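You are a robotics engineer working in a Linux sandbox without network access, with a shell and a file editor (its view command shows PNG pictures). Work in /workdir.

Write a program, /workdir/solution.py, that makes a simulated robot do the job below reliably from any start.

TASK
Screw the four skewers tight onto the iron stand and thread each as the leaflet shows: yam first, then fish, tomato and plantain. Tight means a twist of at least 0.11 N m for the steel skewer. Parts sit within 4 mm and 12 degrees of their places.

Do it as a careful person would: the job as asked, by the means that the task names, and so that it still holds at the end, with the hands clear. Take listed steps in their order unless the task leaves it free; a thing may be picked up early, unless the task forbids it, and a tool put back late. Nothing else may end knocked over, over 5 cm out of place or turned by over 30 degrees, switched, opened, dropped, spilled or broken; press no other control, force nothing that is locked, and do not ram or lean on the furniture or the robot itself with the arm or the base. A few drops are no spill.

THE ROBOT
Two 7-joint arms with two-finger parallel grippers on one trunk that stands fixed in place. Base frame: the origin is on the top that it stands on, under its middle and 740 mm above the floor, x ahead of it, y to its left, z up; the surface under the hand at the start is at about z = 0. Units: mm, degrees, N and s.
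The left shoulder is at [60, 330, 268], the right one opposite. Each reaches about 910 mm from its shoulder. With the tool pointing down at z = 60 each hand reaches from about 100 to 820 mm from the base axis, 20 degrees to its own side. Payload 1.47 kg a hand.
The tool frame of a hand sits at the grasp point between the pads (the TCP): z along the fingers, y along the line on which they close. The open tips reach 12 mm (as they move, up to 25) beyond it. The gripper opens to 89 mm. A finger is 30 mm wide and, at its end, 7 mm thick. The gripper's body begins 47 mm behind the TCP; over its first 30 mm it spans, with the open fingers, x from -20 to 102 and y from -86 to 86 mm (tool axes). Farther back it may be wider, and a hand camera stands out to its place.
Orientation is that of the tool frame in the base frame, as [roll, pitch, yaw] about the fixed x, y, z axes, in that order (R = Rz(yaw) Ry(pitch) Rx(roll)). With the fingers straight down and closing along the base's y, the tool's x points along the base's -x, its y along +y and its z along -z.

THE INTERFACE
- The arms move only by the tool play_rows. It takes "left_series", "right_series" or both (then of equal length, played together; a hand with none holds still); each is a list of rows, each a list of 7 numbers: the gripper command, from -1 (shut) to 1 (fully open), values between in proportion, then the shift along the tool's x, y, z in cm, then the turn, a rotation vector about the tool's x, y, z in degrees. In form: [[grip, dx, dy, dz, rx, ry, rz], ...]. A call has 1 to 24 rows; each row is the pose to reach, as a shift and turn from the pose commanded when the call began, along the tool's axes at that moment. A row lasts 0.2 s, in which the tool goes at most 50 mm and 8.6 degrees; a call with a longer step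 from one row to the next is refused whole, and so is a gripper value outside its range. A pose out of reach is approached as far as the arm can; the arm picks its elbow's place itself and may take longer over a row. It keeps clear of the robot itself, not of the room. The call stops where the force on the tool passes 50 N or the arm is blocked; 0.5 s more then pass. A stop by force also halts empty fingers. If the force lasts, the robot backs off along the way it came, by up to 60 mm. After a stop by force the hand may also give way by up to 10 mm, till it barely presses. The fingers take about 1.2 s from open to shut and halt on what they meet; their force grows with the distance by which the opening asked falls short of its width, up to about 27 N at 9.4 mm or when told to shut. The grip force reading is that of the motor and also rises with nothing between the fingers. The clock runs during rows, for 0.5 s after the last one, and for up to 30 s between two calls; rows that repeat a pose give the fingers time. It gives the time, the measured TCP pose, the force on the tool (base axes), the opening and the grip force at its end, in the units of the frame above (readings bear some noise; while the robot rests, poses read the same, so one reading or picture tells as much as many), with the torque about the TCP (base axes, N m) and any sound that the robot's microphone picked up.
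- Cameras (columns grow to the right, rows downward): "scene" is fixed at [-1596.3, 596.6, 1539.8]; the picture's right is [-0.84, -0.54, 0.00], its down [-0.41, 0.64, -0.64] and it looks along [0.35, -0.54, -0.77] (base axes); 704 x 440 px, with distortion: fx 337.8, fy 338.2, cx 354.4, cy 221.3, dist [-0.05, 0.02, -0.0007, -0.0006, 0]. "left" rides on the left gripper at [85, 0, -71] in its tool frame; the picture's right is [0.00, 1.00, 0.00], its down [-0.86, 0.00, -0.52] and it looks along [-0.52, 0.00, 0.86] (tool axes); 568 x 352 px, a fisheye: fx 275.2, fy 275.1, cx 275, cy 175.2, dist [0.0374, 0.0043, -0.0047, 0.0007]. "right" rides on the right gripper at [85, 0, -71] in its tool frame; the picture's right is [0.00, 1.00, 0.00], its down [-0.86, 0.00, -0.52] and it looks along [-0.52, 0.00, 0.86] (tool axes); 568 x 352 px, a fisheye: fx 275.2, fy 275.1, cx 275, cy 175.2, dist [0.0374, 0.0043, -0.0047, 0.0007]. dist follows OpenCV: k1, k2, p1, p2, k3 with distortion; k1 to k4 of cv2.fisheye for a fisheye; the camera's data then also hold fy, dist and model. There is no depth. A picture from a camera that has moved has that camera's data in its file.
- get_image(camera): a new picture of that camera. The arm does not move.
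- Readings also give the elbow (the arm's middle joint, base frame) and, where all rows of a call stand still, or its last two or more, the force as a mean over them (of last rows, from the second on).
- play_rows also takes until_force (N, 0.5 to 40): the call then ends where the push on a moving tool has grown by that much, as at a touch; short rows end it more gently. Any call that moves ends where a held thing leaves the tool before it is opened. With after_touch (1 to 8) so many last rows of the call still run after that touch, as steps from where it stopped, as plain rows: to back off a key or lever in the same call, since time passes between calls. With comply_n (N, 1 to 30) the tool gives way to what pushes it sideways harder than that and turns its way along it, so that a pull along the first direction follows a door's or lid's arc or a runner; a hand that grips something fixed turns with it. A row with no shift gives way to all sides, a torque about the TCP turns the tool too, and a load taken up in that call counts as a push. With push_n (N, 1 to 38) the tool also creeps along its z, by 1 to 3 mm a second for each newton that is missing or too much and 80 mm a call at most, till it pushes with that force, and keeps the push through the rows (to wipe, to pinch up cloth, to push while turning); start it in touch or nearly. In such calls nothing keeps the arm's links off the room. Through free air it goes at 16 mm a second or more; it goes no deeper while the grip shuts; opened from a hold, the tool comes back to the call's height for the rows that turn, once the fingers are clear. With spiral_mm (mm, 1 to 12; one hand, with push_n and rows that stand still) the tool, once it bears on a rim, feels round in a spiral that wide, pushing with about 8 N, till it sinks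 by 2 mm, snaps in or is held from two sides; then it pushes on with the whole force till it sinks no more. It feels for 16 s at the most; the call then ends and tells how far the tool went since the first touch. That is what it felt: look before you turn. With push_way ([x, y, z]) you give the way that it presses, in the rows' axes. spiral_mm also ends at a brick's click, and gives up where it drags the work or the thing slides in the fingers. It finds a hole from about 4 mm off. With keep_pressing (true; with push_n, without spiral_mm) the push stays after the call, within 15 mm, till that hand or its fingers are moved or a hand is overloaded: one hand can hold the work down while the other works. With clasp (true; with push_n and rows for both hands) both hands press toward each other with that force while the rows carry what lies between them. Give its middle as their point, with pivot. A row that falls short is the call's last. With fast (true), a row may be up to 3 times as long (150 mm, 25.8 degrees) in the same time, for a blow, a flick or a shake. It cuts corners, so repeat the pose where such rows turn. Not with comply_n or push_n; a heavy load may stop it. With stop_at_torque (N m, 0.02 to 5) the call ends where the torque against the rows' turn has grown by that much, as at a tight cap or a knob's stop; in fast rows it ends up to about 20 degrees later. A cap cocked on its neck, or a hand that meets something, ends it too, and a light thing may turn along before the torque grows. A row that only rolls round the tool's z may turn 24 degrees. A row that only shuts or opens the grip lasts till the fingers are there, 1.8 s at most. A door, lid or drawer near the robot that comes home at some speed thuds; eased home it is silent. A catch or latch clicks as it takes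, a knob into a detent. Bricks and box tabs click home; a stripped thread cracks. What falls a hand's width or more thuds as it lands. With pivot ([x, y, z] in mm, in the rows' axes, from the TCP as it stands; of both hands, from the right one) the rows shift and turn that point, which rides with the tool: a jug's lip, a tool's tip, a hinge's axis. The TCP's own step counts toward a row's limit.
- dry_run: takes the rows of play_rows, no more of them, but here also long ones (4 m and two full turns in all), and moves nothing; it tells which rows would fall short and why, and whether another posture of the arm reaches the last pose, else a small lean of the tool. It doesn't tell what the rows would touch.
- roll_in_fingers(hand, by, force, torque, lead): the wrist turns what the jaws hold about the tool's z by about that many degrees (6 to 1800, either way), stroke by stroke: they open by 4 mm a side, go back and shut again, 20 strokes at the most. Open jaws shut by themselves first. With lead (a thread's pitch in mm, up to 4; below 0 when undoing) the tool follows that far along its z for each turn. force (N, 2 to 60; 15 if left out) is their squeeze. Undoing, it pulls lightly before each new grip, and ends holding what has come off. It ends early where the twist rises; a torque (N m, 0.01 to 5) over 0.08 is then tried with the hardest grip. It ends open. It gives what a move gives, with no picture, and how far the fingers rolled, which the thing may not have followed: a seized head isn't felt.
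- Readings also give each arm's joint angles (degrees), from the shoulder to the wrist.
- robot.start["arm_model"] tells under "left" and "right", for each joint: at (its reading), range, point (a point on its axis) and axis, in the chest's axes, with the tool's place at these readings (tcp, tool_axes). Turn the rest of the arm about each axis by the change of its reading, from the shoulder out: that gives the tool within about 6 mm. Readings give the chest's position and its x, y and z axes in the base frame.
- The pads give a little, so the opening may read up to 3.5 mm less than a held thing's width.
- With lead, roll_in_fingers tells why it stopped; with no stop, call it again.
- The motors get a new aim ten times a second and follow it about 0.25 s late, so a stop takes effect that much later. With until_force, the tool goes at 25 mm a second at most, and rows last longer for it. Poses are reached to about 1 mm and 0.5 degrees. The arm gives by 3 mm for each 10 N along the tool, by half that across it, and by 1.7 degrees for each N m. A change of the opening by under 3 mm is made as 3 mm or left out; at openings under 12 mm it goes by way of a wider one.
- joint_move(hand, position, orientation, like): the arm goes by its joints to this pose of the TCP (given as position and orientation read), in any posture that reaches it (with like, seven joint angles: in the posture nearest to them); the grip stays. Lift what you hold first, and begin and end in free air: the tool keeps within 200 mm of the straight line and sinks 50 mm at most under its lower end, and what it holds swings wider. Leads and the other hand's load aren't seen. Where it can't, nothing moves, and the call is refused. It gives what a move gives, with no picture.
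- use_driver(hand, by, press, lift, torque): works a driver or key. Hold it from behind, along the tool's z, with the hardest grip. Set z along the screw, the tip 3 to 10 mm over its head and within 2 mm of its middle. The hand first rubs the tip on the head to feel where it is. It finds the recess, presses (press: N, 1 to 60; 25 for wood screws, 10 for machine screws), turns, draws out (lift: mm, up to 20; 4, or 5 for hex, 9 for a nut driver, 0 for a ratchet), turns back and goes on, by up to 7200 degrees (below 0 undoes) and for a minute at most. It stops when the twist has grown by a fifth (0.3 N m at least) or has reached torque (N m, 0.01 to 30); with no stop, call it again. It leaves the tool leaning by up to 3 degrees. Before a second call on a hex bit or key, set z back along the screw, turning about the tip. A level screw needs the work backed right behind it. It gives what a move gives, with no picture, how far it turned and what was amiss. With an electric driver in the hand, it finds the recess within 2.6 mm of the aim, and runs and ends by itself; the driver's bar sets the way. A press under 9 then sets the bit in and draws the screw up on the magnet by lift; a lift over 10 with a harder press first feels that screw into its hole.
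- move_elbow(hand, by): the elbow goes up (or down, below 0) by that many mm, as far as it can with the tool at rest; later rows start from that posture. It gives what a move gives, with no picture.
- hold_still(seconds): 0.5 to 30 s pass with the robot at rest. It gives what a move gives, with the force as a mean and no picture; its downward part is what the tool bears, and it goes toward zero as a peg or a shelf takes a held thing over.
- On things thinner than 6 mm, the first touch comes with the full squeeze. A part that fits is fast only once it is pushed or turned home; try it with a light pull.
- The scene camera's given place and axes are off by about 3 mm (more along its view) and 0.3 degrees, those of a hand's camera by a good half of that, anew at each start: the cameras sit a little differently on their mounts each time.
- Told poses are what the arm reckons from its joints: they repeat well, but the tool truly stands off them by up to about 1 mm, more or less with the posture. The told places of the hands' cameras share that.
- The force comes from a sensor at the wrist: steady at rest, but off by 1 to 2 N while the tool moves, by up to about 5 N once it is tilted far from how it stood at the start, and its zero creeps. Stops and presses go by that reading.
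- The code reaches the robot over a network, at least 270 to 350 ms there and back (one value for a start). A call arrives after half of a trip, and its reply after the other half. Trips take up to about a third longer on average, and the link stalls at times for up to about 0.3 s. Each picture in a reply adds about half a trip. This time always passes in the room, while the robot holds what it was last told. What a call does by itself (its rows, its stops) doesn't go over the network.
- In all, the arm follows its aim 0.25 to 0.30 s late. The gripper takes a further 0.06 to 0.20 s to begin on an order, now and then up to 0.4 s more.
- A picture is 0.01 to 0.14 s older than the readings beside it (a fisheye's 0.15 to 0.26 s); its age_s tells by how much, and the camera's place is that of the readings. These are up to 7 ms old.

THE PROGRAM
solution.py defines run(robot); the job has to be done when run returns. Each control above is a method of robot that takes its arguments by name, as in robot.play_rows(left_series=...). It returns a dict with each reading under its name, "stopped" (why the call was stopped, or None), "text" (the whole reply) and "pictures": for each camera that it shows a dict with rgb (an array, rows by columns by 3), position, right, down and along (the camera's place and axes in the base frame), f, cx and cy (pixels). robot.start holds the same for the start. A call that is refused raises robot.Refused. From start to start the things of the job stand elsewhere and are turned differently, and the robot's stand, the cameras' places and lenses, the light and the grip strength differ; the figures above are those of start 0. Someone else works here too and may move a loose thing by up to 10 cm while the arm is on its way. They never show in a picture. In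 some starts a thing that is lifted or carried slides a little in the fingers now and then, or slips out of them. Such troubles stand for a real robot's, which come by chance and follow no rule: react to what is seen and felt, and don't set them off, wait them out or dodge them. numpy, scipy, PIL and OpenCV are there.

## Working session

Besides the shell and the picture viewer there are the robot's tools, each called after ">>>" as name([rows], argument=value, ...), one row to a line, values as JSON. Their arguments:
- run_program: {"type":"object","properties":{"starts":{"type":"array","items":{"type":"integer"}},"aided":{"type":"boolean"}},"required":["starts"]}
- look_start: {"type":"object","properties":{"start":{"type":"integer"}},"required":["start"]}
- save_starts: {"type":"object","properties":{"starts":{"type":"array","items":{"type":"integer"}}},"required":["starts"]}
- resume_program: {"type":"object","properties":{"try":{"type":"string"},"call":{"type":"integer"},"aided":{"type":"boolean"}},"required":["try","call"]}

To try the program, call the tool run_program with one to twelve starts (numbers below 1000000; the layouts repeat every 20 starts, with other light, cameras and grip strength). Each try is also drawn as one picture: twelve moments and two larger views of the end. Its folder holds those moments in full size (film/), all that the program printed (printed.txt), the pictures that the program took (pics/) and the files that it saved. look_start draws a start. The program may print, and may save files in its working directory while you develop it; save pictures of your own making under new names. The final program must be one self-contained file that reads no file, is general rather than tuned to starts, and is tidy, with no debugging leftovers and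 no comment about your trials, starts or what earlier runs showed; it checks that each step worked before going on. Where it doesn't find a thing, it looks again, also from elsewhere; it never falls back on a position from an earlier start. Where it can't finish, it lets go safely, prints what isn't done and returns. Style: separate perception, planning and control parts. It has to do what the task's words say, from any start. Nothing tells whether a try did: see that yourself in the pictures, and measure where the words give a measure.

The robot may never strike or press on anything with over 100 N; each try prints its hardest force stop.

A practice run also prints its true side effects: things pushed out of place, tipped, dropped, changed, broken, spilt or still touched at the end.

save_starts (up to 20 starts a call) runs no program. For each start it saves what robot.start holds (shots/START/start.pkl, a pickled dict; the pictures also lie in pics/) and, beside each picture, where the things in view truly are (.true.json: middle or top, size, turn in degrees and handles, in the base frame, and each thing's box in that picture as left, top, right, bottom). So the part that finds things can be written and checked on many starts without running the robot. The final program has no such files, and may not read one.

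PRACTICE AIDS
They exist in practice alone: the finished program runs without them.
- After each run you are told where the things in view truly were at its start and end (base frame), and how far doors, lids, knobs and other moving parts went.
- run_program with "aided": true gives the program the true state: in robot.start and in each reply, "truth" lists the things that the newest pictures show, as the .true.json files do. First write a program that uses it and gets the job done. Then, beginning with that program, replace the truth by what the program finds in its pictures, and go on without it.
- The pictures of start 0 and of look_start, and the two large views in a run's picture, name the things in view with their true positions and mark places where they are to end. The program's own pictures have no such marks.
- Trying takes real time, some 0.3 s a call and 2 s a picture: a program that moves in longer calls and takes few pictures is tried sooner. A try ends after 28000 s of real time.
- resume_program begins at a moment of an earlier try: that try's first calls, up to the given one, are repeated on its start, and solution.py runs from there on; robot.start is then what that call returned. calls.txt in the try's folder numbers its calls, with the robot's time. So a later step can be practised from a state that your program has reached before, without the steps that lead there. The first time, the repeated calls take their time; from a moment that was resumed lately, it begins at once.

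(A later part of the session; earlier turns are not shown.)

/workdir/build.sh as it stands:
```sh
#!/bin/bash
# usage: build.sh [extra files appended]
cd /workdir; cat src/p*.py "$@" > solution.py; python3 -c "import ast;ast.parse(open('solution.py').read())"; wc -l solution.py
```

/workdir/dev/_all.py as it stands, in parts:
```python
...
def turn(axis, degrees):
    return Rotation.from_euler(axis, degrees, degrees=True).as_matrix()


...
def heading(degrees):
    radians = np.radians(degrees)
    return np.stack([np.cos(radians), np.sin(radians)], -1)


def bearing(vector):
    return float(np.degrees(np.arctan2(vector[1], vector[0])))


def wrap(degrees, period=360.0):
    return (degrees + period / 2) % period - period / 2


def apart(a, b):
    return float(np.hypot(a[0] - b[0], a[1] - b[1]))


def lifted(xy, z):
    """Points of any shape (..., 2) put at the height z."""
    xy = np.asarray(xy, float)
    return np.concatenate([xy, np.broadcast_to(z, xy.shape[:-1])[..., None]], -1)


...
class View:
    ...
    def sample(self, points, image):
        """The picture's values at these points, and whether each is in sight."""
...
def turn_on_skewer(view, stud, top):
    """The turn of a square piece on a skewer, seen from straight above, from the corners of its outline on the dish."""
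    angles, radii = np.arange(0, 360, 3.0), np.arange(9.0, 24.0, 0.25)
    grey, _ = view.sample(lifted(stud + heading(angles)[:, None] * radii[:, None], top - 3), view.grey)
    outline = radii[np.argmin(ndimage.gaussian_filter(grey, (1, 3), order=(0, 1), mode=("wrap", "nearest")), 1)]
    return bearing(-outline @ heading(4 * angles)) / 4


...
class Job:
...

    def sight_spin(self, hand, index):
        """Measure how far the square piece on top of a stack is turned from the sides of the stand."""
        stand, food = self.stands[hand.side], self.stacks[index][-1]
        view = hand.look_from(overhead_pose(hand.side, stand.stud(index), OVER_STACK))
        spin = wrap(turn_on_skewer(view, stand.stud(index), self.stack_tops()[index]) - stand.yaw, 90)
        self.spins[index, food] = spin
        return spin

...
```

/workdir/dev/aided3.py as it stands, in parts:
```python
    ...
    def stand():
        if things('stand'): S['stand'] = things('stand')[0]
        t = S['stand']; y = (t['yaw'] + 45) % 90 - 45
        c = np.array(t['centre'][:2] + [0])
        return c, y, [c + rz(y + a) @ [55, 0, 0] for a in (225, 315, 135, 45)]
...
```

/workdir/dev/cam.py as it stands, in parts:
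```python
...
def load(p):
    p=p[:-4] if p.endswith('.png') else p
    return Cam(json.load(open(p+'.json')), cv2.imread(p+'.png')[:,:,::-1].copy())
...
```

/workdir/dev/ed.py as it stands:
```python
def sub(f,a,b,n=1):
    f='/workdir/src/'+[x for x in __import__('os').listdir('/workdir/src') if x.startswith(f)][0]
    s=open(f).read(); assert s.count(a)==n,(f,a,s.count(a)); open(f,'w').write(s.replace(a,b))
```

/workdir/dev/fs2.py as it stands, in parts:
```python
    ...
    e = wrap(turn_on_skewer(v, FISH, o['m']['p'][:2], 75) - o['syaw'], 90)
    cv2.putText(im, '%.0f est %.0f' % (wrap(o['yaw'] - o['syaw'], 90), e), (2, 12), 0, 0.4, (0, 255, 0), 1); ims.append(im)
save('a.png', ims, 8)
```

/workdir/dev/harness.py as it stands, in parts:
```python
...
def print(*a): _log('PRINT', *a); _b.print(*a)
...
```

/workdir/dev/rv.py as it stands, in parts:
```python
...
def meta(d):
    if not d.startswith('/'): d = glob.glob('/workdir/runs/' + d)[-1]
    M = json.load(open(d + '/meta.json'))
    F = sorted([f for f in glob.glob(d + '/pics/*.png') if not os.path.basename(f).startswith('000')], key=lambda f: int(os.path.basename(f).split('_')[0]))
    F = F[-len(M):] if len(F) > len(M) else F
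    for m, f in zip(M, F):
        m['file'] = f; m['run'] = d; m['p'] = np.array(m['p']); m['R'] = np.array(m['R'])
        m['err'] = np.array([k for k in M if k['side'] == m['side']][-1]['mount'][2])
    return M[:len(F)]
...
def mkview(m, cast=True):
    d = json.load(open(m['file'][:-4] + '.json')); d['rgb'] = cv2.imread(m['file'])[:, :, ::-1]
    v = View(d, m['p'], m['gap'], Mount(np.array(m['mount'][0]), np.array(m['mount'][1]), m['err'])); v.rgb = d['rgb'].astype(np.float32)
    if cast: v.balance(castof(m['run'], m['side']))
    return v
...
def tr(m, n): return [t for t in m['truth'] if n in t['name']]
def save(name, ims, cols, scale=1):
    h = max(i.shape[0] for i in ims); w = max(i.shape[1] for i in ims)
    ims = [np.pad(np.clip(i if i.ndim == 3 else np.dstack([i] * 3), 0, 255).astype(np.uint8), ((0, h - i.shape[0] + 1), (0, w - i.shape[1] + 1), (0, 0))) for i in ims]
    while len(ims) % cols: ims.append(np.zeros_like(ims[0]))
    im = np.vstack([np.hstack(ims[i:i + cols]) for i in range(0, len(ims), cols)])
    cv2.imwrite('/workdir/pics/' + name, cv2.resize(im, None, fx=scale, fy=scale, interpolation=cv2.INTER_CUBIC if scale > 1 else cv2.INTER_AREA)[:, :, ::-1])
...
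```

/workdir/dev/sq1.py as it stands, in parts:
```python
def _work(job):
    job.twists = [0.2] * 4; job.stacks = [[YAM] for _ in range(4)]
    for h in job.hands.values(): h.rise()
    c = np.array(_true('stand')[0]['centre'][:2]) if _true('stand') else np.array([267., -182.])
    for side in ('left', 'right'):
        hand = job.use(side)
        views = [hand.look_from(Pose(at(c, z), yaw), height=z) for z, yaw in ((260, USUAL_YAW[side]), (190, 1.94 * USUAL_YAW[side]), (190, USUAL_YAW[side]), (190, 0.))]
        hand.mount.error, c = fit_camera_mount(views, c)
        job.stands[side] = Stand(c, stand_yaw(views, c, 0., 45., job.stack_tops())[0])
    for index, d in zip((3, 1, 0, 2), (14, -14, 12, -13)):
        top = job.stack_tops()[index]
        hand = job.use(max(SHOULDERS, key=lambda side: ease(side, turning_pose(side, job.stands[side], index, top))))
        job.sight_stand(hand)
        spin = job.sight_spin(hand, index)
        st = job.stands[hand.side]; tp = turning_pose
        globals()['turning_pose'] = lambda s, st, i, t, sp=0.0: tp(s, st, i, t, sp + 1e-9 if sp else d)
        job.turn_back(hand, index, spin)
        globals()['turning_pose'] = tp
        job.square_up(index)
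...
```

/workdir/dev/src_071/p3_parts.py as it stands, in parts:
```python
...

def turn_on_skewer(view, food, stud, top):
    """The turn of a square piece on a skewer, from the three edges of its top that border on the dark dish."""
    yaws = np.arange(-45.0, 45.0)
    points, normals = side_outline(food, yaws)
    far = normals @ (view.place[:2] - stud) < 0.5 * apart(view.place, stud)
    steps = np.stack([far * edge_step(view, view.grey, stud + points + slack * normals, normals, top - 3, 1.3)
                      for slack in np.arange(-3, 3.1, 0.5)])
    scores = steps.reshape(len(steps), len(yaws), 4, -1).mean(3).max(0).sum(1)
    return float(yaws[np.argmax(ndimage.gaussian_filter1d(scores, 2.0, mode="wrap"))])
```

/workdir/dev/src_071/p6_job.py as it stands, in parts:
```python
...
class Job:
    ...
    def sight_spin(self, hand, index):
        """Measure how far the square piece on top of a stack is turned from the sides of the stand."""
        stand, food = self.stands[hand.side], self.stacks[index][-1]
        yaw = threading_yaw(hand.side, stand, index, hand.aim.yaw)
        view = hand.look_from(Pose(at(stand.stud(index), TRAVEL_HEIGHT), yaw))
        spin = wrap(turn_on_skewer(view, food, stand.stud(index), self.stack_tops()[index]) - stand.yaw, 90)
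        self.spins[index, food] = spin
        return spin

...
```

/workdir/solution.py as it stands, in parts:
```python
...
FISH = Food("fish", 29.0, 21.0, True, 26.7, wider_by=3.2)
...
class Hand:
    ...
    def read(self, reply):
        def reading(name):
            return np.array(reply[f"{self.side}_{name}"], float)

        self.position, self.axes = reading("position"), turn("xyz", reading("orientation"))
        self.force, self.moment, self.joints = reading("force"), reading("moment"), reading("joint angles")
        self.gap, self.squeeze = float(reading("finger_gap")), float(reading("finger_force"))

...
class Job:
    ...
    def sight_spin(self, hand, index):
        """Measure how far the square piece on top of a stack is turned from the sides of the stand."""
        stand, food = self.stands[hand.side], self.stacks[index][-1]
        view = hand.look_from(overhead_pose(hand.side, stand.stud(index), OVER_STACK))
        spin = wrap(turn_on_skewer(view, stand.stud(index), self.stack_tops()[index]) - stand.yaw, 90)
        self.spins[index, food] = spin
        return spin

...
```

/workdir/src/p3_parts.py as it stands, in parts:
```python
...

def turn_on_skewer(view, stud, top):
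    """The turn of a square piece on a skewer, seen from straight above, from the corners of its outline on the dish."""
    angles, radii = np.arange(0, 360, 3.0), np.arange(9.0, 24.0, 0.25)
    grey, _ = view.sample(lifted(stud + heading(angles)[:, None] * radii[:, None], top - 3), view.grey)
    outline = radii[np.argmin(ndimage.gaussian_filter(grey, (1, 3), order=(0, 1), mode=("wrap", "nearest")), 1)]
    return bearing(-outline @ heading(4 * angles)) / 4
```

>>> run_program(starts=[580,583,587,589,593,596], aided=true)

```text
start 580: the program ran to its end; ended at 1076 s after 570 calls; force stops 0; side effects: none; picture: runs/072_start580/film.png
truly, at the start (base frame, mm): iron skewer stand middle [247.0, -154.0, 13.0], turned -84.0 degrees; yam chunk middle [209.0, 202.0, 15.0], turned -90.0 degrees; fish chunk middle [198.0, -312.0, 15.0], turned -90.0 degrees; cherry tomato middle [198.0, -378.0, 17.0], turned -90.0 degrees; plantain chunk middle [273.0, 202.0, 14.0], turned -90.0 degrees; yam chunk middle [209.0, 144.0, 15.0], turned -90.0 degrees; fish chunk middle [256.0, -312.0, 15.0], turned -90.0 degrees; cherry tomato middle [256.0, -378.0, 17.0], turned -90.0 degrees; plantain chunk middle [273.0, 144.0, 14.0], turned -90.0 degrees; yam chunk middle [209.0, 86.0, 15.0], turned -90.0 degrees; fish chunk middle [314.0, -312.0, 15.0], turned -90.0 degrees; cherry tomato middle [314.0, -378.0, 17.0], turned -90.0 degrees; plantain chunk middle [273.0, 86.0, 14.0], turned -90.0 degrees; yam chunk middle [209.0, 28.0, 15.0], turned -90.0 degrees; fish chunk middle [372.0, -312.0, 15.0], turned -90.0 degrees; cherry tomato middle [372.0, -378.0, 17.0], turned -90.0 degrees
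truly, at the end (base frame, mm): iron skewer stand middle [247.0, -154.0, 13.0], turned -84.0 degrees; yam chunk middle [282.0, -112.0, 43.0], turned -84.0 degrees; fish chunk middle [282.0, -112.0, 65.0], turned -87.0 degrees; cherry tomato middle [198.0, -378.0, 17.0], turned -90.0 degrees; plantain chunk middle [272.0, 203.0, 14.0], turned -90.0 degrees; yam chunk middle [204.0, -120.0, 43.0], turned -86.0 degrees; fish chunk middle [205.0, -120.0, 65.0], turned -89.0 degrees; cherry tomato middle [256.0, -378.0, 17.0], turned -90.0 degrees; plantain chunk middle [272.0, 145.0, 14.0], turned -90.0 degrees; yam chunk middle [290.0, -189.0, 43.0], turned -84.0 degrees; fish chunk middle [290.0, -188.0, 65.0], turned -90.0 degrees; cherry tomato middle [314.0, -378.0, 17.0], turned -90.0 degrees; plantain chunk middle [272.0, 87.0, 14.0], turned -90.0 degrees; yam chunk middle [213.0, -197.0, 43.0], turned -85.0 degrees; fish chunk middle [213.0, -197.0, 65.0], turned -82.0 degrees; cherry tomato middle [372.0, -378.0, 17.0], turned -90.0 degrees
A part is no longer where it was seen; looking for it again.
Not done: skewer 1 lacks tomato, plantain; skewer 2 lacks tomato, plantain; skewer 3 lacks tomato, plantain; skewer 4 lacks tomato, plantain.

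start 583: the program ran to its end; ended at 927 s after 477 calls; force stops 0; side effects: none; picture: runs/072_start583/film.png
truly, at the start (base frame, mm): iron skewer stand middle [302.0, -120.0, 13.0], turned -91.0 degrees; yam chunk middle [259.0, 202.0, 15.0], turned -90.0 degrees; fish chunk middle [252.0, -303.0, 15.0], turned -98.0 degrees; cherry tomato middle [243.0, -368.0, 17.0], turned -98.0 degrees; plantain chunk middle [323.0, 202.0, 14.0], turned -90.0 degrees; yam chunk middle [259.0, 144.0, 15.0], turned -90.0 degrees; fish chunk middle [310.0, -311.0, 15.0], turned -98.0 degrees; cherry tomato middle [300.0, -376.0, 17.0], turned -98.0 degrees; plantain chunk middle [323.0, 144.0, 14.0], turned -90.0 degrees; yam chunk middle [259.0, 86.0, 15.0], turned -90.0 degrees; fish chunk middle [367.0, -319.0, 15.0], turned -98.0 degrees; cherry tomato middle [358.0, -384.0, 17.0], turned -98.0 degrees; plantain chunk middle [323.0, 86.0, 14.0], turned -90.0 degrees; yam chunk middle [259.0, 28.0, 15.0], turned -90.0 degrees; fish chunk middle [424.0, -327.0, 15.0], turned -98.0 degrees; cherry tomato middle [415.0, -392.0, 17.0], turned -98.0 degrees
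truly, at the end (base frame, mm): iron skewer stand middle [301.0, -120.0, 13.0], turned -91.0 degrees; yam chunk middle [263.0, -82.0, 43.0], turned -93.0 degrees; fish chunk middle [340.0, -82.0, 65.0], turned -91.0 degrees; cherry tomato middle [243.0, -368.0, 17.0], turned -98.0 degrees; plantain chunk middle [322.0, 203.0, 14.0], turned -90.0 degrees; yam chunk middle [340.0, -160.0, 43.0], turned -89.0 degrees; fish chunk middle [262.0, -81.0, 65.0], turned -89.0 degrees; cherry tomato middle [300.0, -376.0, 17.0], turned -98.0 degrees; plantain chunk middle [322.0, 145.0, 14.0], turned -90.0 degrees; yam chunk middle [262.0, -160.0, 43.0], turned -91.0 degrees; fish chunk middle [340.0, -160.0, 65.0], turned -89.0 degrees; cherry tomato middle [358.0, -384.0, 17.0], turned -98.0 degrees; plantain chunk middle [322.0, 87.0, 14.0], turned -90.0 degrees; yam chunk middle [340.0, -82.0, 43.0], turned -91.0 degrees; fish chunk middle [262.0, -160.0, 65.0], turned -91.0 degrees; cherry tomato middle [415.0, -392.0, 17.0], turned -98.0 degrees
Not done: skewer 1 lacks tomato, plantain; skewer 2 lacks tomato, plantain; skewer 3 lacks tomato, plantain; skewer 4 lacks tomato, plantain.

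start 587: the program ran to its end; ended at 1033 s after 534 calls; force stops 0; side effects: none; picture: runs/072_start587/film.png
truly, at the start (base frame, mm): iron skewer stand middle [267.0, -183.0, 13.0], turned 77.0 degrees; yam chunk middle [209.0, 152.0, 15.0], turned -90.0 degrees; fish chunk middle [196.0, -357.0, 15.0], turned -91.0 degrees; cherry tomato middle [195.0, -423.0, 17.0], turned -91.0 degrees; plantain chunk middle [273.0, 152.0, 14.0], turned -90.0 degrees; yam chunk middle [209.0, 94.0, 15.0], turned -90.0 degrees; fish chunk middle [254.0, -358.0, 15.0], turned -91.0 degrees; cherry tomato middle [252.0, -424.0, 17.0], turned -91.0 degrees; plantain chunk middle [273.0, 94.0, 14.0], turned -90.0 degrees; yam chunk middle [209.0, 36.0, 15.0], turned -90.0 degrees; fish chunk middle [312.0, -359.0, 15.0], turned -91.0 degrees; cherry tomato middle [310.0, -425.0, 17.0], turned -91.0 degrees; plantain chunk middle [273.0, 36.0, 14.0], turned -90.0 degrees; yam chunk middle [209.0, -22.0, 15.0], turned -90.0 degrees; fish chunk middle [370.0, -360.0, 15.0], turned -91.0 degrees; cherry tomato middle [368.0, -426.0, 17.0], turned -91.0 degrees
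truly, at the end (base frame, mm): iron skewer stand middle [267.0, -182.0, 13.0], turned 76.0 degrees; yam chunk middle [239.0, -134.0, 43.0], turned -102.0 degrees; fish chunk middle [314.0, -154.0, 65.0], turned -103.0 degrees; cherry tomato middle [194.0, -423.0, 17.0], turned -91.0 degrees; plantain chunk middle [271.0, 153.0, 14.0], turned -89.0 degrees; yam chunk middle [295.0, -229.0, 43.0], turned -105.0 degrees; fish chunk middle [238.0, -134.0, 65.0], turned -102.0 degrees; cherry tomato middle [252.0, -424.0, 17.0], turned -91.0 degrees; plantain chunk middle [271.0, 95.0, 14.0], turned -89.0 degrees; yam chunk middle [220.0, -210.0, 43.0], turned -104.0 degrees; fish chunk middle [296.0, -228.0, 65.0], turned -107.0 degrees; cherry tomato middle [310.0, -425.0, 17.0], turned -91.0 degrees; plantain chunk middle [272.0, 37.0, 14.0], turned -89.0 degrees; yam chunk middle [314.0, -154.0, 43.0], turned -104.0 degrees; fish chunk middle [220.0, -210.0, 65.0], turned -104.0 degrees; cherry tomato middle [368.0, -426.0, 17.0], turned -91.0 degrees
Not done: skewer 1 lacks tomato, plantain; skewer 2 lacks tomato, plantain; skewer 3 lacks tomato, plantain; skewer 4 lacks tomato, plantain.

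start 589: the program ran to its end; ended at 1024 s after 569 calls; force stops 0; side effects: none; picture: runs/072_start589/film.png
truly, at the start (base frame, mm): iron skewer stand middle [248.0, -94.0, 13.0], turned -83.0 degrees; yam chunk middle [209.0, 252.0, 15.0], turned -90.0 degrees; fish chunk middle [198.0, -262.0, 15.0], turned -90.0 degrees; cherry tomato middle [198.0, -328.0, 17.0], turned -90.0 degrees; plantain chunk middle [273.0, 252.0, 14.0], turned -90.0 degrees; yam chunk middle [209.0, 194.0, 15.0], turned -90.0 degrees; fish chunk middle [256.0, -262.0, 15.0], turned -90.0 degrees; cherry tomato middle [256.0, -328.0, 17.0], turned -90.0 degrees; plantain chunk middle [273.0, 194.0, 14.0], turned -90.0 degrees; yam chunk middle [209.0, 136.0, 15.0], turned -90.0 degrees; fish chunk middle [314.0, -262.0, 15.0], turned -90.0 degrees; cherry tomato middle [314.0, -328.0, 17.0], turned -90.0 degrees; plantain chunk middle [273.0, 136.0, 14.0], turned -90.0 degrees; yam chunk middle [209.0, 78.0, 15.0], turned -90.0 degrees; fish chunk middle [372.0, -262.0, 15.0], turned -90.0 degrees; cherry tomato middle [372.0, -328.0, 17.0], turned -90.0 degrees
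truly, at the end (base frame, mm): iron skewer stand middle [248.0, -93.0, 13.0], turned -83.0 degrees; yam chunk middle [282.0, -49.0, 43.0], turned -83.0 degrees; cherry tomato middle [198.0, -328.0, 17.0], turned -90.0 degrees; plantain chunk middle [271.0, 253.0, 14.0], turned -90.0 degrees; yam chunk middle [204.0, -59.0, 43.0], turned -85.0 degrees; cherry tomato middle [256.0, -328.0, 17.0], turned -90.0 degrees; plantain chunk middle [271.0, 195.0, 14.0], turned -90.0 degrees; yam chunk middle [291.0, -128.0, 43.0], turned -82.0 degrees; fish chunk middle [291.0, -128.0, 65.0], turned -82.0 degrees; cherry tomato middle [314.0, -328.0, 17.0], turned -90.0 degrees; plantain chunk middle [272.0, 137.0, 14.0], turned -90.0 degrees; yam chunk middle [214.0, -137.0, 43.0], turned -85.0 degrees; cherry tomato middle [372.0, -328.0, 17.0], turned -90.0 degrees; plantain chunk middle [288.0, 67.0, 14.0], turned -148.0 degrees; steel skewer middle [282.0, -50.0, 78.0], turned -90.0 degrees; steel skewer middle [205.0, -59.0, 78.0], turned -90.0 degrees
Not done: skewer 1 lacks tomato, plantain; skewer 2 lacks tomato, plantain; skewer 3 lacks tomato, plantain; skewer 4 lacks tomato, plantain.

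start 593: the program ran to its end; ended at 1268 s after 732 calls; force stops 0; side effects: none; picture: runs/072_start593/film.png
truly, at the start (base frame, mm): iron skewer stand middle [363.0, -196.0, 13.0], turned 8.0 degrees; yam chunk middle [260.0, 150.0, 15.0], turned -89.0 degrees; fish chunk middle [251.0, -362.0, 15.0], turned -91.0 degrees; cherry tomato middle [250.0, -428.0, 17.0], turned -91.0 degrees; plantain chunk middle [324.0, 150.0, 14.0], turned -89.0 degrees; yam chunk middle [260.0, 92.0, 15.0], turned -89.0 degrees; fish chunk middle [309.0, -363.0, 15.0], turned -91.0 degrees; cherry tomato middle [308.0, -429.0, 17.0], turned -91.0 degrees; plantain chunk middle [324.0, 92.0, 14.0], turned -89.0 degrees; yam chunk middle [261.0, 34.0, 15.0], turned -89.0 degrees; fish chunk middle [367.0, -364.0, 15.0], turned -91.0 degrees; cherry tomato middle [366.0, -430.0, 17.0], turned -91.0 degrees; plantain chunk middle [325.0, 34.0, 14.0], turned -89.0 degrees; yam chunk middle [262.0, -24.0, 15.0], turned -89.0 degrees; fish chunk middle [425.0, -365.0, 15.0], turned -91.0 degrees; cherry tomato middle [424.0, -431.0, 17.0], turned -91.0 degrees
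truly, at the end (base frame, mm): iron skewer stand middle [362.0, -196.0, 13.0], turned 8.0 degrees; yam chunk middle [396.0, -152.0, 43.0], turned -83.0 degrees; fish chunk middle [396.0, -151.0, 65.0], turned -85.0 degrees; cherry tomato middle [250.0, -428.0, 17.0], turned -91.0 degrees; plantain chunk middle [324.0, 150.0, 14.0], turned -89.0 degrees; yam chunk middle [319.0, -162.0, 43.0], turned -84.0 degrees; fish chunk middle [319.0, -162.0, 65.0], turned -84.0 degrees; cherry tomato middle [308.0, -429.0, 17.0], turned -91.0 degrees; plantain chunk middle [324.0, 92.0, 14.0], turned -89.0 degrees; yam chunk middle [406.0, -230.0, 43.0], turned -83.0 degrees; fish chunk middle [406.0, -230.0, 65.0], turned -83.0 degrees; cherry tomato middle [366.0, -430.0, 17.0], turned -91.0 degrees; plantain chunk middle [325.0, 34.0, 14.0], turned -89.0 degrees; yam chunk middle [328.0, -239.0, 43.0], turned -83.0 degrees; fish chunk middle [328.0, -240.0, 65.0], turned -83.0 degrees; cherry tomato middle [424.0, -431.0, 17.0], turned -91.0 degrees
Setback: the fingers closed on no fish.
Not done: skewer 1 lacks tomato, plantain; skewer 2 lacks tomato, plantain; skewer 3 lacks tomato, plantain; skewer 4 lacks tomato, plantain.

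start 596: the program ran to its end; ended at 1102 s after 580 calls; force stops 0; side effects: none; picture: runs/072_start596/film.png
truly, at the start (base frame, mm): iron skewer stand middle [304.0, -191.0, 13.0], turned -82.0 degrees; yam chunk middle [259.0, 152.0, 15.0], turned -90.0 degrees; fish chunk middle [248.0, -362.0, 15.0], turned -90.0 degrees; cherry tomato middle [248.0, -428.0, 17.0], turned -90.0 degrees; plantain chunk middle [323.0, 152.0, 14.0], turned -90.0 degrees; yam chunk middle [259.0, 94.0, 15.0], turned -90.0 degrees; fish chunk middle [306.0, -362.0, 15.0], turned -90.0 degrees; cherry tomato middle [306.0, -428.0, 17.0], turned -90.0 degrees; plantain chunk middle [323.0, 94.0, 14.0], turned -90.0 degrees; yam chunk middle [259.0, 36.0, 15.0], turned -90.0 degrees; fish chunk middle [364.0, -362.0, 15.0], turned -90.0 degrees; cherry tomato middle [364.0, -428.0, 17.0], turned -90.0 degrees; plantain chunk middle [323.0, 36.0, 14.0], turned -90.0 degrees; yam chunk middle [259.0, -22.0, 15.0], turned -90.0 degrees; fish chunk middle [422.0, -362.0, 15.0], turned -90.0 degrees; cherry tomato middle [422.0, -428.0, 17.0], turned -90.0 degrees
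truly, at the end (base frame, mm): iron skewer stand middle [304.0, -190.0, 13.0], turned -82.0 degrees; yam chunk middle [260.0, -157.0, 43.0], turned -82.0 degrees; cherry tomato middle [248.0, -428.0, 17.0], turned -90.0 degrees; plantain chunk middle [322.0, 153.0, 14.0], turned -90.0 degrees; yam chunk middle [337.0, -146.0, 43.0], turned -83.0 degrees; fish chunk middle [260.0, -157.0, 65.0], turned -88.0 degrees; cherry tomato middle [306.0, -428.0, 17.0], turned -90.0 degrees; plantain chunk middle [322.0, 95.0, 14.0], turned -90.0 degrees; yam chunk middle [348.0, -223.0, 43.0], turned -81.0 degrees; fish chunk middle [348.0, -224.0, 65.0], turned -86.0 degrees; cherry tomato middle [364.0, -428.0, 17.0], turned -90.0 degrees; plantain chunk middle [323.0, 37.0, 14.0], turned -90.0 degrees; yam chunk middle [271.0, -235.0, 43.0], turned -82.0 degrees; fish chunk middle [271.0, -234.0, 65.0], turned -83.0 degrees; cherry tomato middle [422.0, -428.0, 17.0], turned -90.0 degrees; plantain chunk middle [323.0, -21.0, 14.0], turned -90.0 degrees
Not done: skewer 1 lacks tomato, plantain; skewer 2 lacks tomato, plantain; skewer 3 lacks tomato, plantain; skewer 4 lacks tomato, plantain.
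```

```bash
cd /workdir/dev; cat > fs6.py <<'EOF'
from rv import *
import pickle
out = []
for d in sorted(glob.glob('/workdir/runs/07[2-9]*')):
    if not os.path.exists(d + '/meta.json'): continue
    for m in meta(d):
        if m['tag'] != 'sight_spin': continue
        stud = (m['p'] + m['R'] @ np.array([68., 0, 0]))[:2]
        T = [t for t in m['truth'] if apart(t['centre'], stud) < 12 and t['centre'][2] > 35 and 'skewer' not in t['name']]
        if not T or not tr(m, 'stand'): continue
        top = max(T, key=lambda t: t['centre'][2])
        out.append(dict(m=m, name=top['name'][:3], c=np.array(top['centre']), stud=stud, yaw=top['yaw'], syaw=tr(m, 'stand')[0]['yaw']))
pickle.dump(out, open('fv.pkl', 'wb'))
def flat(o, z, yaw, r=24, step=0.33):
    v = mkview(o['m']); g = np.arange(-r, r, step)
    P = np.stack(np.meshgrid(-g, -g, indexing='ij'), -1) @ turn('z', yaw)[:2, :2].T + o['stud']
    return v.sample(lifted(P, z), v.rgb)[0]
ims = []
for n, top in (('yam', 54), ('fis', 75)):
    E = []
    for o in out:
        if o['name'] != n: continue
        t = wrap(o['yaw'] - o['syaw'], 90); e = wrap(turn_on_skewer(mkview(o['m']), o['stud'], top) - o['syaw'], 90); E.append((t, e))
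        if n == 'fis':
            im = np.ascontiguousarray(flat(o, top, o['yaw'])); im *= 200 / np.percentile(im, 95)
            cv2.putText(im, '%.0f est %.0f' % (t, e), (2, 12), 0, 0.4, (0, 255, 0), 1); ims.append(im)
    E = np.array(E); e = E[:, 1] - E[:, 0]; print(n, len(e), e.mean(), e.std(), np.percentile(e, [0, 5, 50, 95, 100]))
save('a.png', ims[:32], 8)
EOF
python3 fs6.py
```

```text
yam 42 0.8802726872788836 1.4938873379649709 [-1.93 -1.33  0.81  3.08  3.51]
fis 28 0.20782885280568664 1.345799702635517 [-2.15 -1.72  0.18  2.21  3.29]
```

View /workdir/pics/a.png

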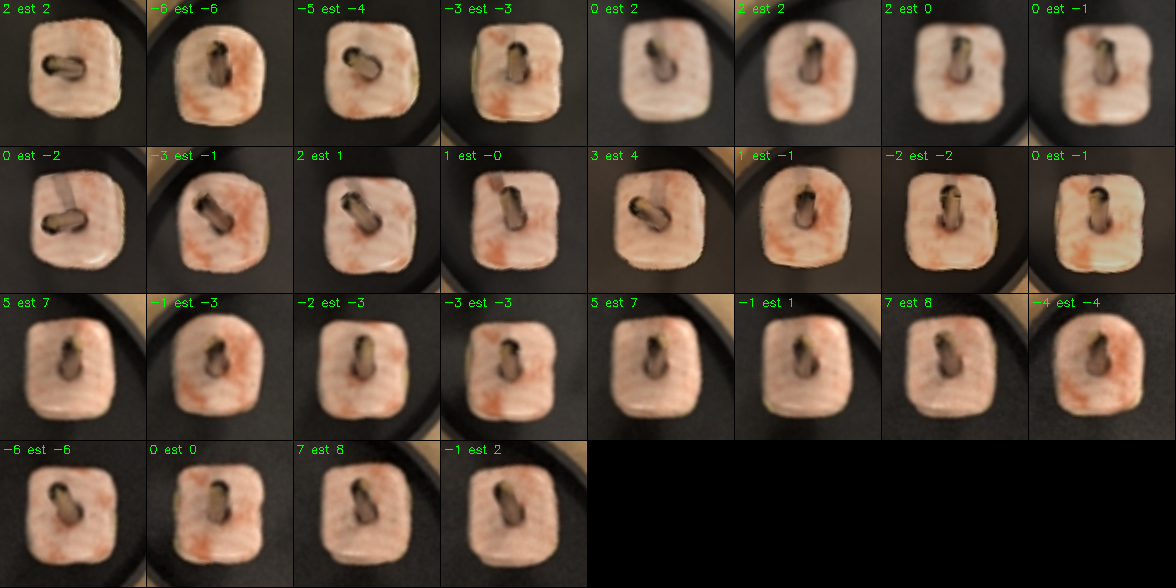

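```bash
cd /workdir; grep -E -B6 -A4 "PRINT Setback" runs/072_start593/log.txt | cut -c1-260; grep -E "sight_spin|turn_back" runs/072_start593/log.txt | cut -c1-90; sed -e 's/\[\[YAM\] for/[[YAM, FISH] for/; s/(14, -14, 12, -13)/(15, -15, 20, -12)/' dev/sq1.py > dev/sq3.py; ./build.sh dev/harness.py dev/sq3.py; tail -2 runs/072_start583/calls.txt
```

```text
1097.6 #632 step 29.9 gap 30.0 sq 0.1
1099.1 #633 step 26.7 gap 25.9 sq 0.0
1100.3 #634 step 33.0 gap 33.1 sq 0.0
1101.6 #635 step 25.9 gap 25.9 sq 0.0
1103.0 #636 step 33.0 gap 33.1 sq 0.1
1104.3 #637 step 25.2 gap 25.2 sq 0.1
1104.3 #637 PRINT Setback: the fingers closed on no fish.
1116.5 #647 survey (right) -> None 10: (fish@[ 251.2 -361.5]/0 q1.32, fish@[ 369.6 -388.2]/-6 q1.55, plantain@[323.5 150.3]/0 q1.92, plantain@[324.5  92. ]/0 q1.96, plantain@[324.9  34.6]/0 q1.90, plantain@[325.4 -24.1]/0 q1.94, tomato@[ 249.7 -427.3]/0 q1.98,
1126.0 #652 survey (left) -> None 10: (fish@[ 251.2 -361.5]/0 q1.32, fish@[ 369.6 -388.2]/-6 q1.55, plantain@[323.6 150.3]/0 q1.92, plantain@[324.5  91.8]/0 q1.97, plantain@[324.8  34.4]/0 q1.89, plantain@[325.2 -24. ]/0 q1.94, tomato@[ 249.7 -427.3]/0 q1.98, 
1133.7 #656 confirm (right, fish@[ 369.6 -387.6]/-6 q1.54) -> True 
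1140.9 #660 step 29.9 gap 30.0 sq 0.0
 836.5 #479 sight_spin (left, 2) -> 7.38 true yam  6
 870.6 #500 sight_spin (left, 3) -> -0.77 true yam  0
 905.7 #522 sight_spin (left, 1) -> 9.73 true yam  7
 941.2 #544 sight_spin (left, 0) -> -0.34 true yam  -1
 956.8 #552 sight_spin (right, 2) -> 7.02 true yam  6
 977.9 #560 turn_back (right, 2, 7.02) -> None pos [ 329.4 -253.1  192.8] F [-0.6 -0.1 -0.
 983.6 #562 sight_spin (right, 2) -> 0.01 true yam  -1
 993.2 #568 sight_spin (right, 1) -> 9.33 true yam  7
1012.4 #577 turn_back (right, 1, 9.33) -> None pos [ 316.7 -148.   193. ] F [-0.5  0.1 -0.
1014.2 #579 sight_spin (right, 1) -> 0.91 true yam  -2
1054.5 #604 sight_spin (right, 2) -> 7.44 true yam  -1 fish 5
1086.1 #625 sight_spin (right, 3) -> -1.31 true yam  -1 fish -1
1163.7 #675 sight_spin (right, 1) -> -2.01 true yam  -2 fish -2
1226.0 #713 sight_spin (right, 0) -> -2.04 true yam  -1 fish -3
1236.3 #719 sight_spin (right, 2) -> 7.51 true yam  -1 fish 5
1257.5 #728 turn_back (right, 2, 7.51) -> None pos [ 329.2 -253.4  193. ] F [-0.4 -0.4 -0.
1263.1 #730 sight_spin (right, 2) -> 1.71 true yam  -1 fish -1
1975 solution.py
476 923.2 s play_rows
477 926.8 s play_rows
```

>>> resume_program(try="072_start583", call=477, aided=true)

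```text
start 583: the program ran to its end; ended at 1251 s after 164 calls; force stops 0; side effects: none; picture: runs/073_start583/film.png
truly, at the start (base frame, mm): iron skewer stand middle [302.0, -120.0, 13.0], turned -91.0 degrees; yam chunk middle [259.0, 202.0, 15.0], turned -90.0 degrees; fish chunk middle [252.0, -303.0, 15.0], turned -98.0 degrees; cherry tomato middle [243.0, -368.0, 17.0], turned -98.0 degrees; plantain chunk middle [323.0, 202.0, 14.0], turned -90.0 degrees; yam chunk middle [259.0, 144.0, 15.0], turned -90.0 degrees; fish chunk middle [310.0, -311.0, 15.0], turned -98.0 degrees; cherry tomato middle [300.0, -376.0, 17.0], turned -98.0 degrees; plantain chunk middle [323.0, 144.0, 14.0], turned -90.0 degrees; yam chunk middle [259.0, 86.0, 15.0], turned -90.0 degrees; fish chunk middle [367.0, -319.0, 15.0], turned -98.0 degrees; cherry tomato middle [358.0, -384.0, 17.0], turned -98.0 degrees; plantain chunk middle [323.0, 86.0, 14.0], turned -90.0 degrees; yam chunk middle [259.0, 28.0, 15.0], turned -90.0 degrees; fish chunk middle [424.0, -327.0, 15.0], turned -98.0 degrees; cherry tomato middle [415.0, -392.0, 17.0], turned -98.0 degrees
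truly, at the end (base frame, mm): iron skewer stand middle [301.0, -120.0, 13.0], turned -91.0 degrees; yam chunk middle [263.0, -82.0, 43.0], turned -93.0 degrees; fish chunk middle [341.0, -82.0, 65.0], turned -84.0 degrees; cherry tomato middle [243.0, -368.0, 17.0], turned -98.0 degrees; plantain chunk middle [322.0, 203.0, 14.0], turned -90.0 degrees; yam chunk middle [340.0, -160.0, 43.0], turned -89.0 degrees; fish chunk middle [263.0, -82.0, 65.0], turned -91.0 degrees; cherry tomato middle [300.0, -376.0, 17.0], turned -98.0 degrees; plantain chunk middle [322.0, 145.0, 14.0], turned -90.0 degrees; yam chunk middle [262.0, -160.0, 43.0], turned -91.0 degrees; fish chunk middle [340.0, -161.0, 65.0], turned -85.0 degrees; cherry tomato middle [358.0, -384.0, 17.0], turned -98.0 degrees; plantain chunk middle [322.0, 87.0, 14.0], turned -90.0 degrees; yam chunk middle [340.0, -82.0, 43.0], turned -91.0 degrees; fish chunk middle [262.0, -159.0, 65.0], turned -90.0 degrees; cherry tomato middle [415.0, -392.0, 17.0], turned -98.0 degrees
Not done: skewer 1 lacks tomato, plantain; skewer 2 lacks tomato, plantain; skewer 3 lacks tomato, plantain; skewer 4 lacks tomato, plantain.
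```

```bash
cd /workdir; grep -E "sight_spin|turn_back|PRINT" runs/073_start583/log.txt | cut -c1-90; cd dev; sed -i 's/np.arange(9.0, 24.0, 0.25)/np.arange(11.0, 24.0, 0.25)/' ../src/p3_parts.py; python3 fs6.py
```

```text
 977.7 #25 sight_spin (right, 3) -> 1.47 true yam  2 fish 2
1001.7 #35 turn_back (right, 3, 1.47) -> None pos [ 343.  -173.8  192. ] F [0.2 0.6 1.2] g
1016.7 #42 sight_spin (right, 3) -> 9.40 true yam  2 fish 15
1040.5 #52 turn_back (right, 3, 9.40) -> None pos [ 339.5 -174.7  192.2] F [0.6 0.2 1.3] g
1048.6 #56 sight_spin (right, 3) -> 3.81 true yam  2 fish 6
1058.8 #62 sight_spin (right, 1) -> 0.06 true yam  -2 fish 2
1082.3 #73 turn_back (right, 1, 0.06) -> None pos [266.7 -67.5 192.7] F [ 0.6 -0.1  1.9] g
1092.5 #79 sight_spin (right, 1) -> -13.14 true yam  -2 fish -13
1114.4 #90 turn_back (right, 1, -13.14) -> None pos [262.7 -67.6 192.8] F [0.6 0.  2. ] ga
1116.3 #92 sight_spin (right, 1) -> -0.88 true yam  -2 fish 0
1126.5 #98 sight_spin (right, 0) -> -1.92 true fish 0 yam  0
1148.0 #108 turn_back (right, 0, -1.92) -> None pos [335.7 -69.5 193.2] F [ 0.7 -0.2  2.4]
1157.0 #114 sight_spin (right, 0) -> 14.76 true fish 21 yam  0
1178.7 #124 turn_back (right, 0, 14.76) -> None pos [341.1 -68.4 192.8] F [ 0.2 -0.2  1.6]
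1180.6 #126 sight_spin (right, 0) -> 4.83 true fish 7 yam  0
1196.5 #134 sight_spin (left, 2) -> -1.60 true yam  0 fish 0
1215.0 #143 turn_back (left, 2, -1.60) -> None pos [ 259.5 -172.9  192.2] F [-0.1 -0.1 -0.
1224.2 #149 sight_spin (left, 2) -> -11.06 true yam  0 fish -10
1242.7 #158 turn_back (left, 2, -11.06) -> None pos [ 262.3 -173.   192. ] F [ 0.   0.  -0
1244.6 #160 sight_spin (left, 2) -> -1.42 true yam  0 fish 1
1250.4 #162 PRINT Not done: skewer 1 lacks tomato, plantain; skewer 2 lacks tomato, planta
yam 42 0.8725416518902369 1.485036211957685 [-2.15 -1.33  0.81  3.04  3.51]
fis 40 -0.40383782406740637 1.7618453890137817 [-6.2  -2.45 -0.48  2.17  3.29]
```

```bash
cd /workdir/dev; cat > fs7.py <<'EOF'
from rv import *
import pickle
out = [o for o in pickle.load(open('fv.pkl', 'rb')) if o['name'] == 'fis']
ims = []
def outline(view, stud, top, img):
    angles, radii = np.arange(0, 360, 3.0), np.arange(11.0, 24.0, 0.25)
    grey, _ = view.sample(lifted(stud + heading(angles)[:, None] * radii[:, None], top - 3), img)
    return angles, radii[np.argmin(ndimage.gaussian_filter(grey, (1, 3), order=(0, 1), mode=("wrap", "nearest")), 1)]
def est(v, o, img):
    a, r = outline(v, o['stud'], 75, img); return wrap(bearing(-r @ heading(4 * a)) / 4 - o['syaw'], 90)
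E = []
for o in out:
    v = mkview(o['m']); t = wrap(o['yaw'] - o['syaw'], 90); lin = np.exp(v.logs)
    E.append([t] + [est(v, o, np.float32(i)) for i in (v.grey, lin[..., 2], lin[..., 0] + lin[..., 2] - 1.3 * lin[..., 1], lin[..., 0] + lin[..., 2] - 1.6 * lin[..., 1], v.grey ** 2)])
    if abs(t) > 9:
        g = np.arange(-24, 24, 0.2); P = np.stack(np.meshgrid(-g, -g, indexing='ij'), -1) + o['stud']
        im = np.ascontiguousarray(v.sample(lifted(P, 72), v.rgb)[0]); a, r = outline(v, o['stud'], 75, v.grey)
        for p in heading(a) * r[:, None]: im[int((24 - p[0]) * 5), int((24 - p[1]) * 5)] = (0, 255, 0)
        ims.append(im); print(np.round(E[-1], 1))
E = np.array(E); e = E[:, 1:] - E[:, :1]; print(e.std(0), np.abs(e).max(0))
save('a.png', ims, 4)
EOF
python3 fs7.py
```

```text
[15.  10.6 11.1 13.  16.7 11.4]
[-13.  -13.3 -13.3 -13.3 -13.2 -12.8]
[21.  14.8 15.  15.4 18.8 14.6]
[-10.  -10.6 -10.5 -11.  -11.3 -10.9]
[1.76 1.73 1.65 1.53 1.65] [6.2  6.   5.59 3.11 6.35]
```

View /workdir/pics/a.png

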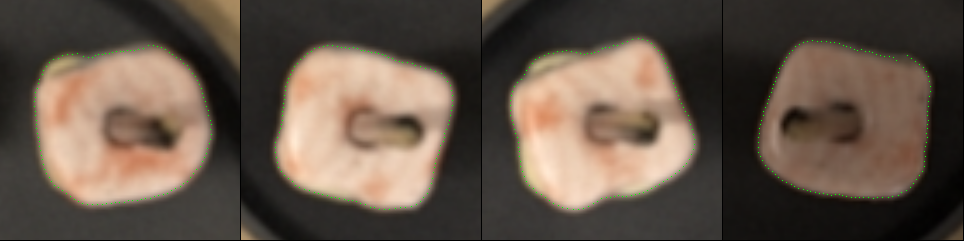

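```bash
cd /workdir/dev; cat > fs8.py <<'EOF'
from rv import *
import pickle
def outline(view, stud, top, img):
    angles, radii = np.arange(0, 360, 3.0), np.arange(11.0, 24.0, 0.25)
    grey, _ = view.sample(lifted(stud + heading(angles)[:, None] * radii[:, None], top - 3), img)
    return angles, radii[np.argmin(ndimage.gaussian_filter(grey, (1, 3), order=(0, 1), mode=("wrap", "nearest")), 1)]
def est(v, o, img):
    a, r = outline(v, o.get('stud', o['c'][:2]), 75, img); return wrap(bearing(-r @ heading(4 * a)) / 4 - o['yaw'], 90)
for f in ('fo.pkl', 'fv.pkl'):
    E = []
    for o in pickle.load(open(f, 'rb')):
        if o['name'] != 'fis' or o.get('off', 0) > 47: continue
        v = mkview(o['m']); lin = np.exp(v.logs)
        E.append([est(v, o, np.float32(i)) for i in (v.grey, lin @ [1, -1.4, 1], lin @ [1, -1.5, 1], lin @ [1, -1.6, 1], lin @ [1, -1.7, 1], lin @ [.8, -1.5, 1.2])])
    E = np.array(E); print(f, len(E), E.std(0), np.abs(E).max(0))
EOF
python3 fs8.py
```

```text
fo.pkl 69 [6.25 4.32 4.05 3.54 3.32 3.06] [24.92 17.55 18.07 18.66 10.49 11.21]
fv.pkl 40 [1.76 1.62 1.63 1.53 1.55 1.58] [6.2  5.5  5.24 3.11 3.24 4.34]
```

```bash
cd /workdir/dev; cat > /tmp/e.py <<'EOF'
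import sys; sys.path.insert(0, '/workdir/dev')
from ed import sub
s = open('/workdir/src/p3_parts.py').read()
i = s.index('def turn_on_skewer')
s = s[:i] + '''def turn_on_skewer(view, food, stud, top):
    """The turn of a square piece on a skewer, from the corners of its outline as seen from straight above."""
    # A fish is told by its pink from the corners of the yam that show under it.
    image = np.exp(view.logs) @ np.float32([1.0, -1.65, 1.0]) if food is FISH else view.grey
    angles, radii = np.arange(0, 360, 3.0), np.arange(11.0, 24.0, 0.25)
    light, _ = view.sample(lifted(stud + heading(angles)[:, None] * radii[:, None], top - 3), image)
    outline = radii[np.argmin(ndimage.gaussian_filter(light, (1, 3), order=(0, 1), mode=("wrap", "nearest")), 1)]
    return bearing(-outline @ heading(4 * angles)) / 4


'''
open('/workdir/src/p3_parts.py', 'w').write(s)
sub('p6', 'turn_on_skewer(view, stand.stud(index),', 'turn_on_skewer(view, food, stand.stud(index),')
EOF
python3 /tmp/e.py; sed -i "s/turn_on_skewer(mkview(o\['m'\]), o\['stud'\], top)/turn_on_skewer(mkview(o['m']), FISH if n == 'fis' else YAM, o['stud'], top)/" fs6.py; python3 fs6.py; python3 t55.py | head -12; cd ..; ./build.sh; awk 'length>120' solution.py; grep -c UNDER_CAMERA solution.py; cp -r src dev/src_074
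```

```text
yam 42 0.8725416518902369 1.485036211957685 [-2.15 -1.33  0.81  3.04  3.51]
fis 40 -0.08773069747601561 1.529819429695502 [-2.26 -1.9  -0.7   2.65  3.04]
('fish', 'ok') 846 [0.04 0.09 0.11 0.14 0.14]
('fish', 'unlisted') 1 [0.24 0.24 0.24 0.24 0.24]
('plantain', 'ok') 595 [0.1  0.13 0.24 0.34 0.36]
('plantain', 'unlisted') 162 [0.1  0.13 0.15 0.18 0.19]
('tomato', 'ok') 1009 [0.49 0.62 0.71 0.77 0.8 ]
('yam', 'ok') 559 [0.03 0.04 0.06 0.08 0.08]
('yam', 'unlisted') 9 [0.08 0.12 0.13 0.13 0.13]
1868 solution.py
0
```

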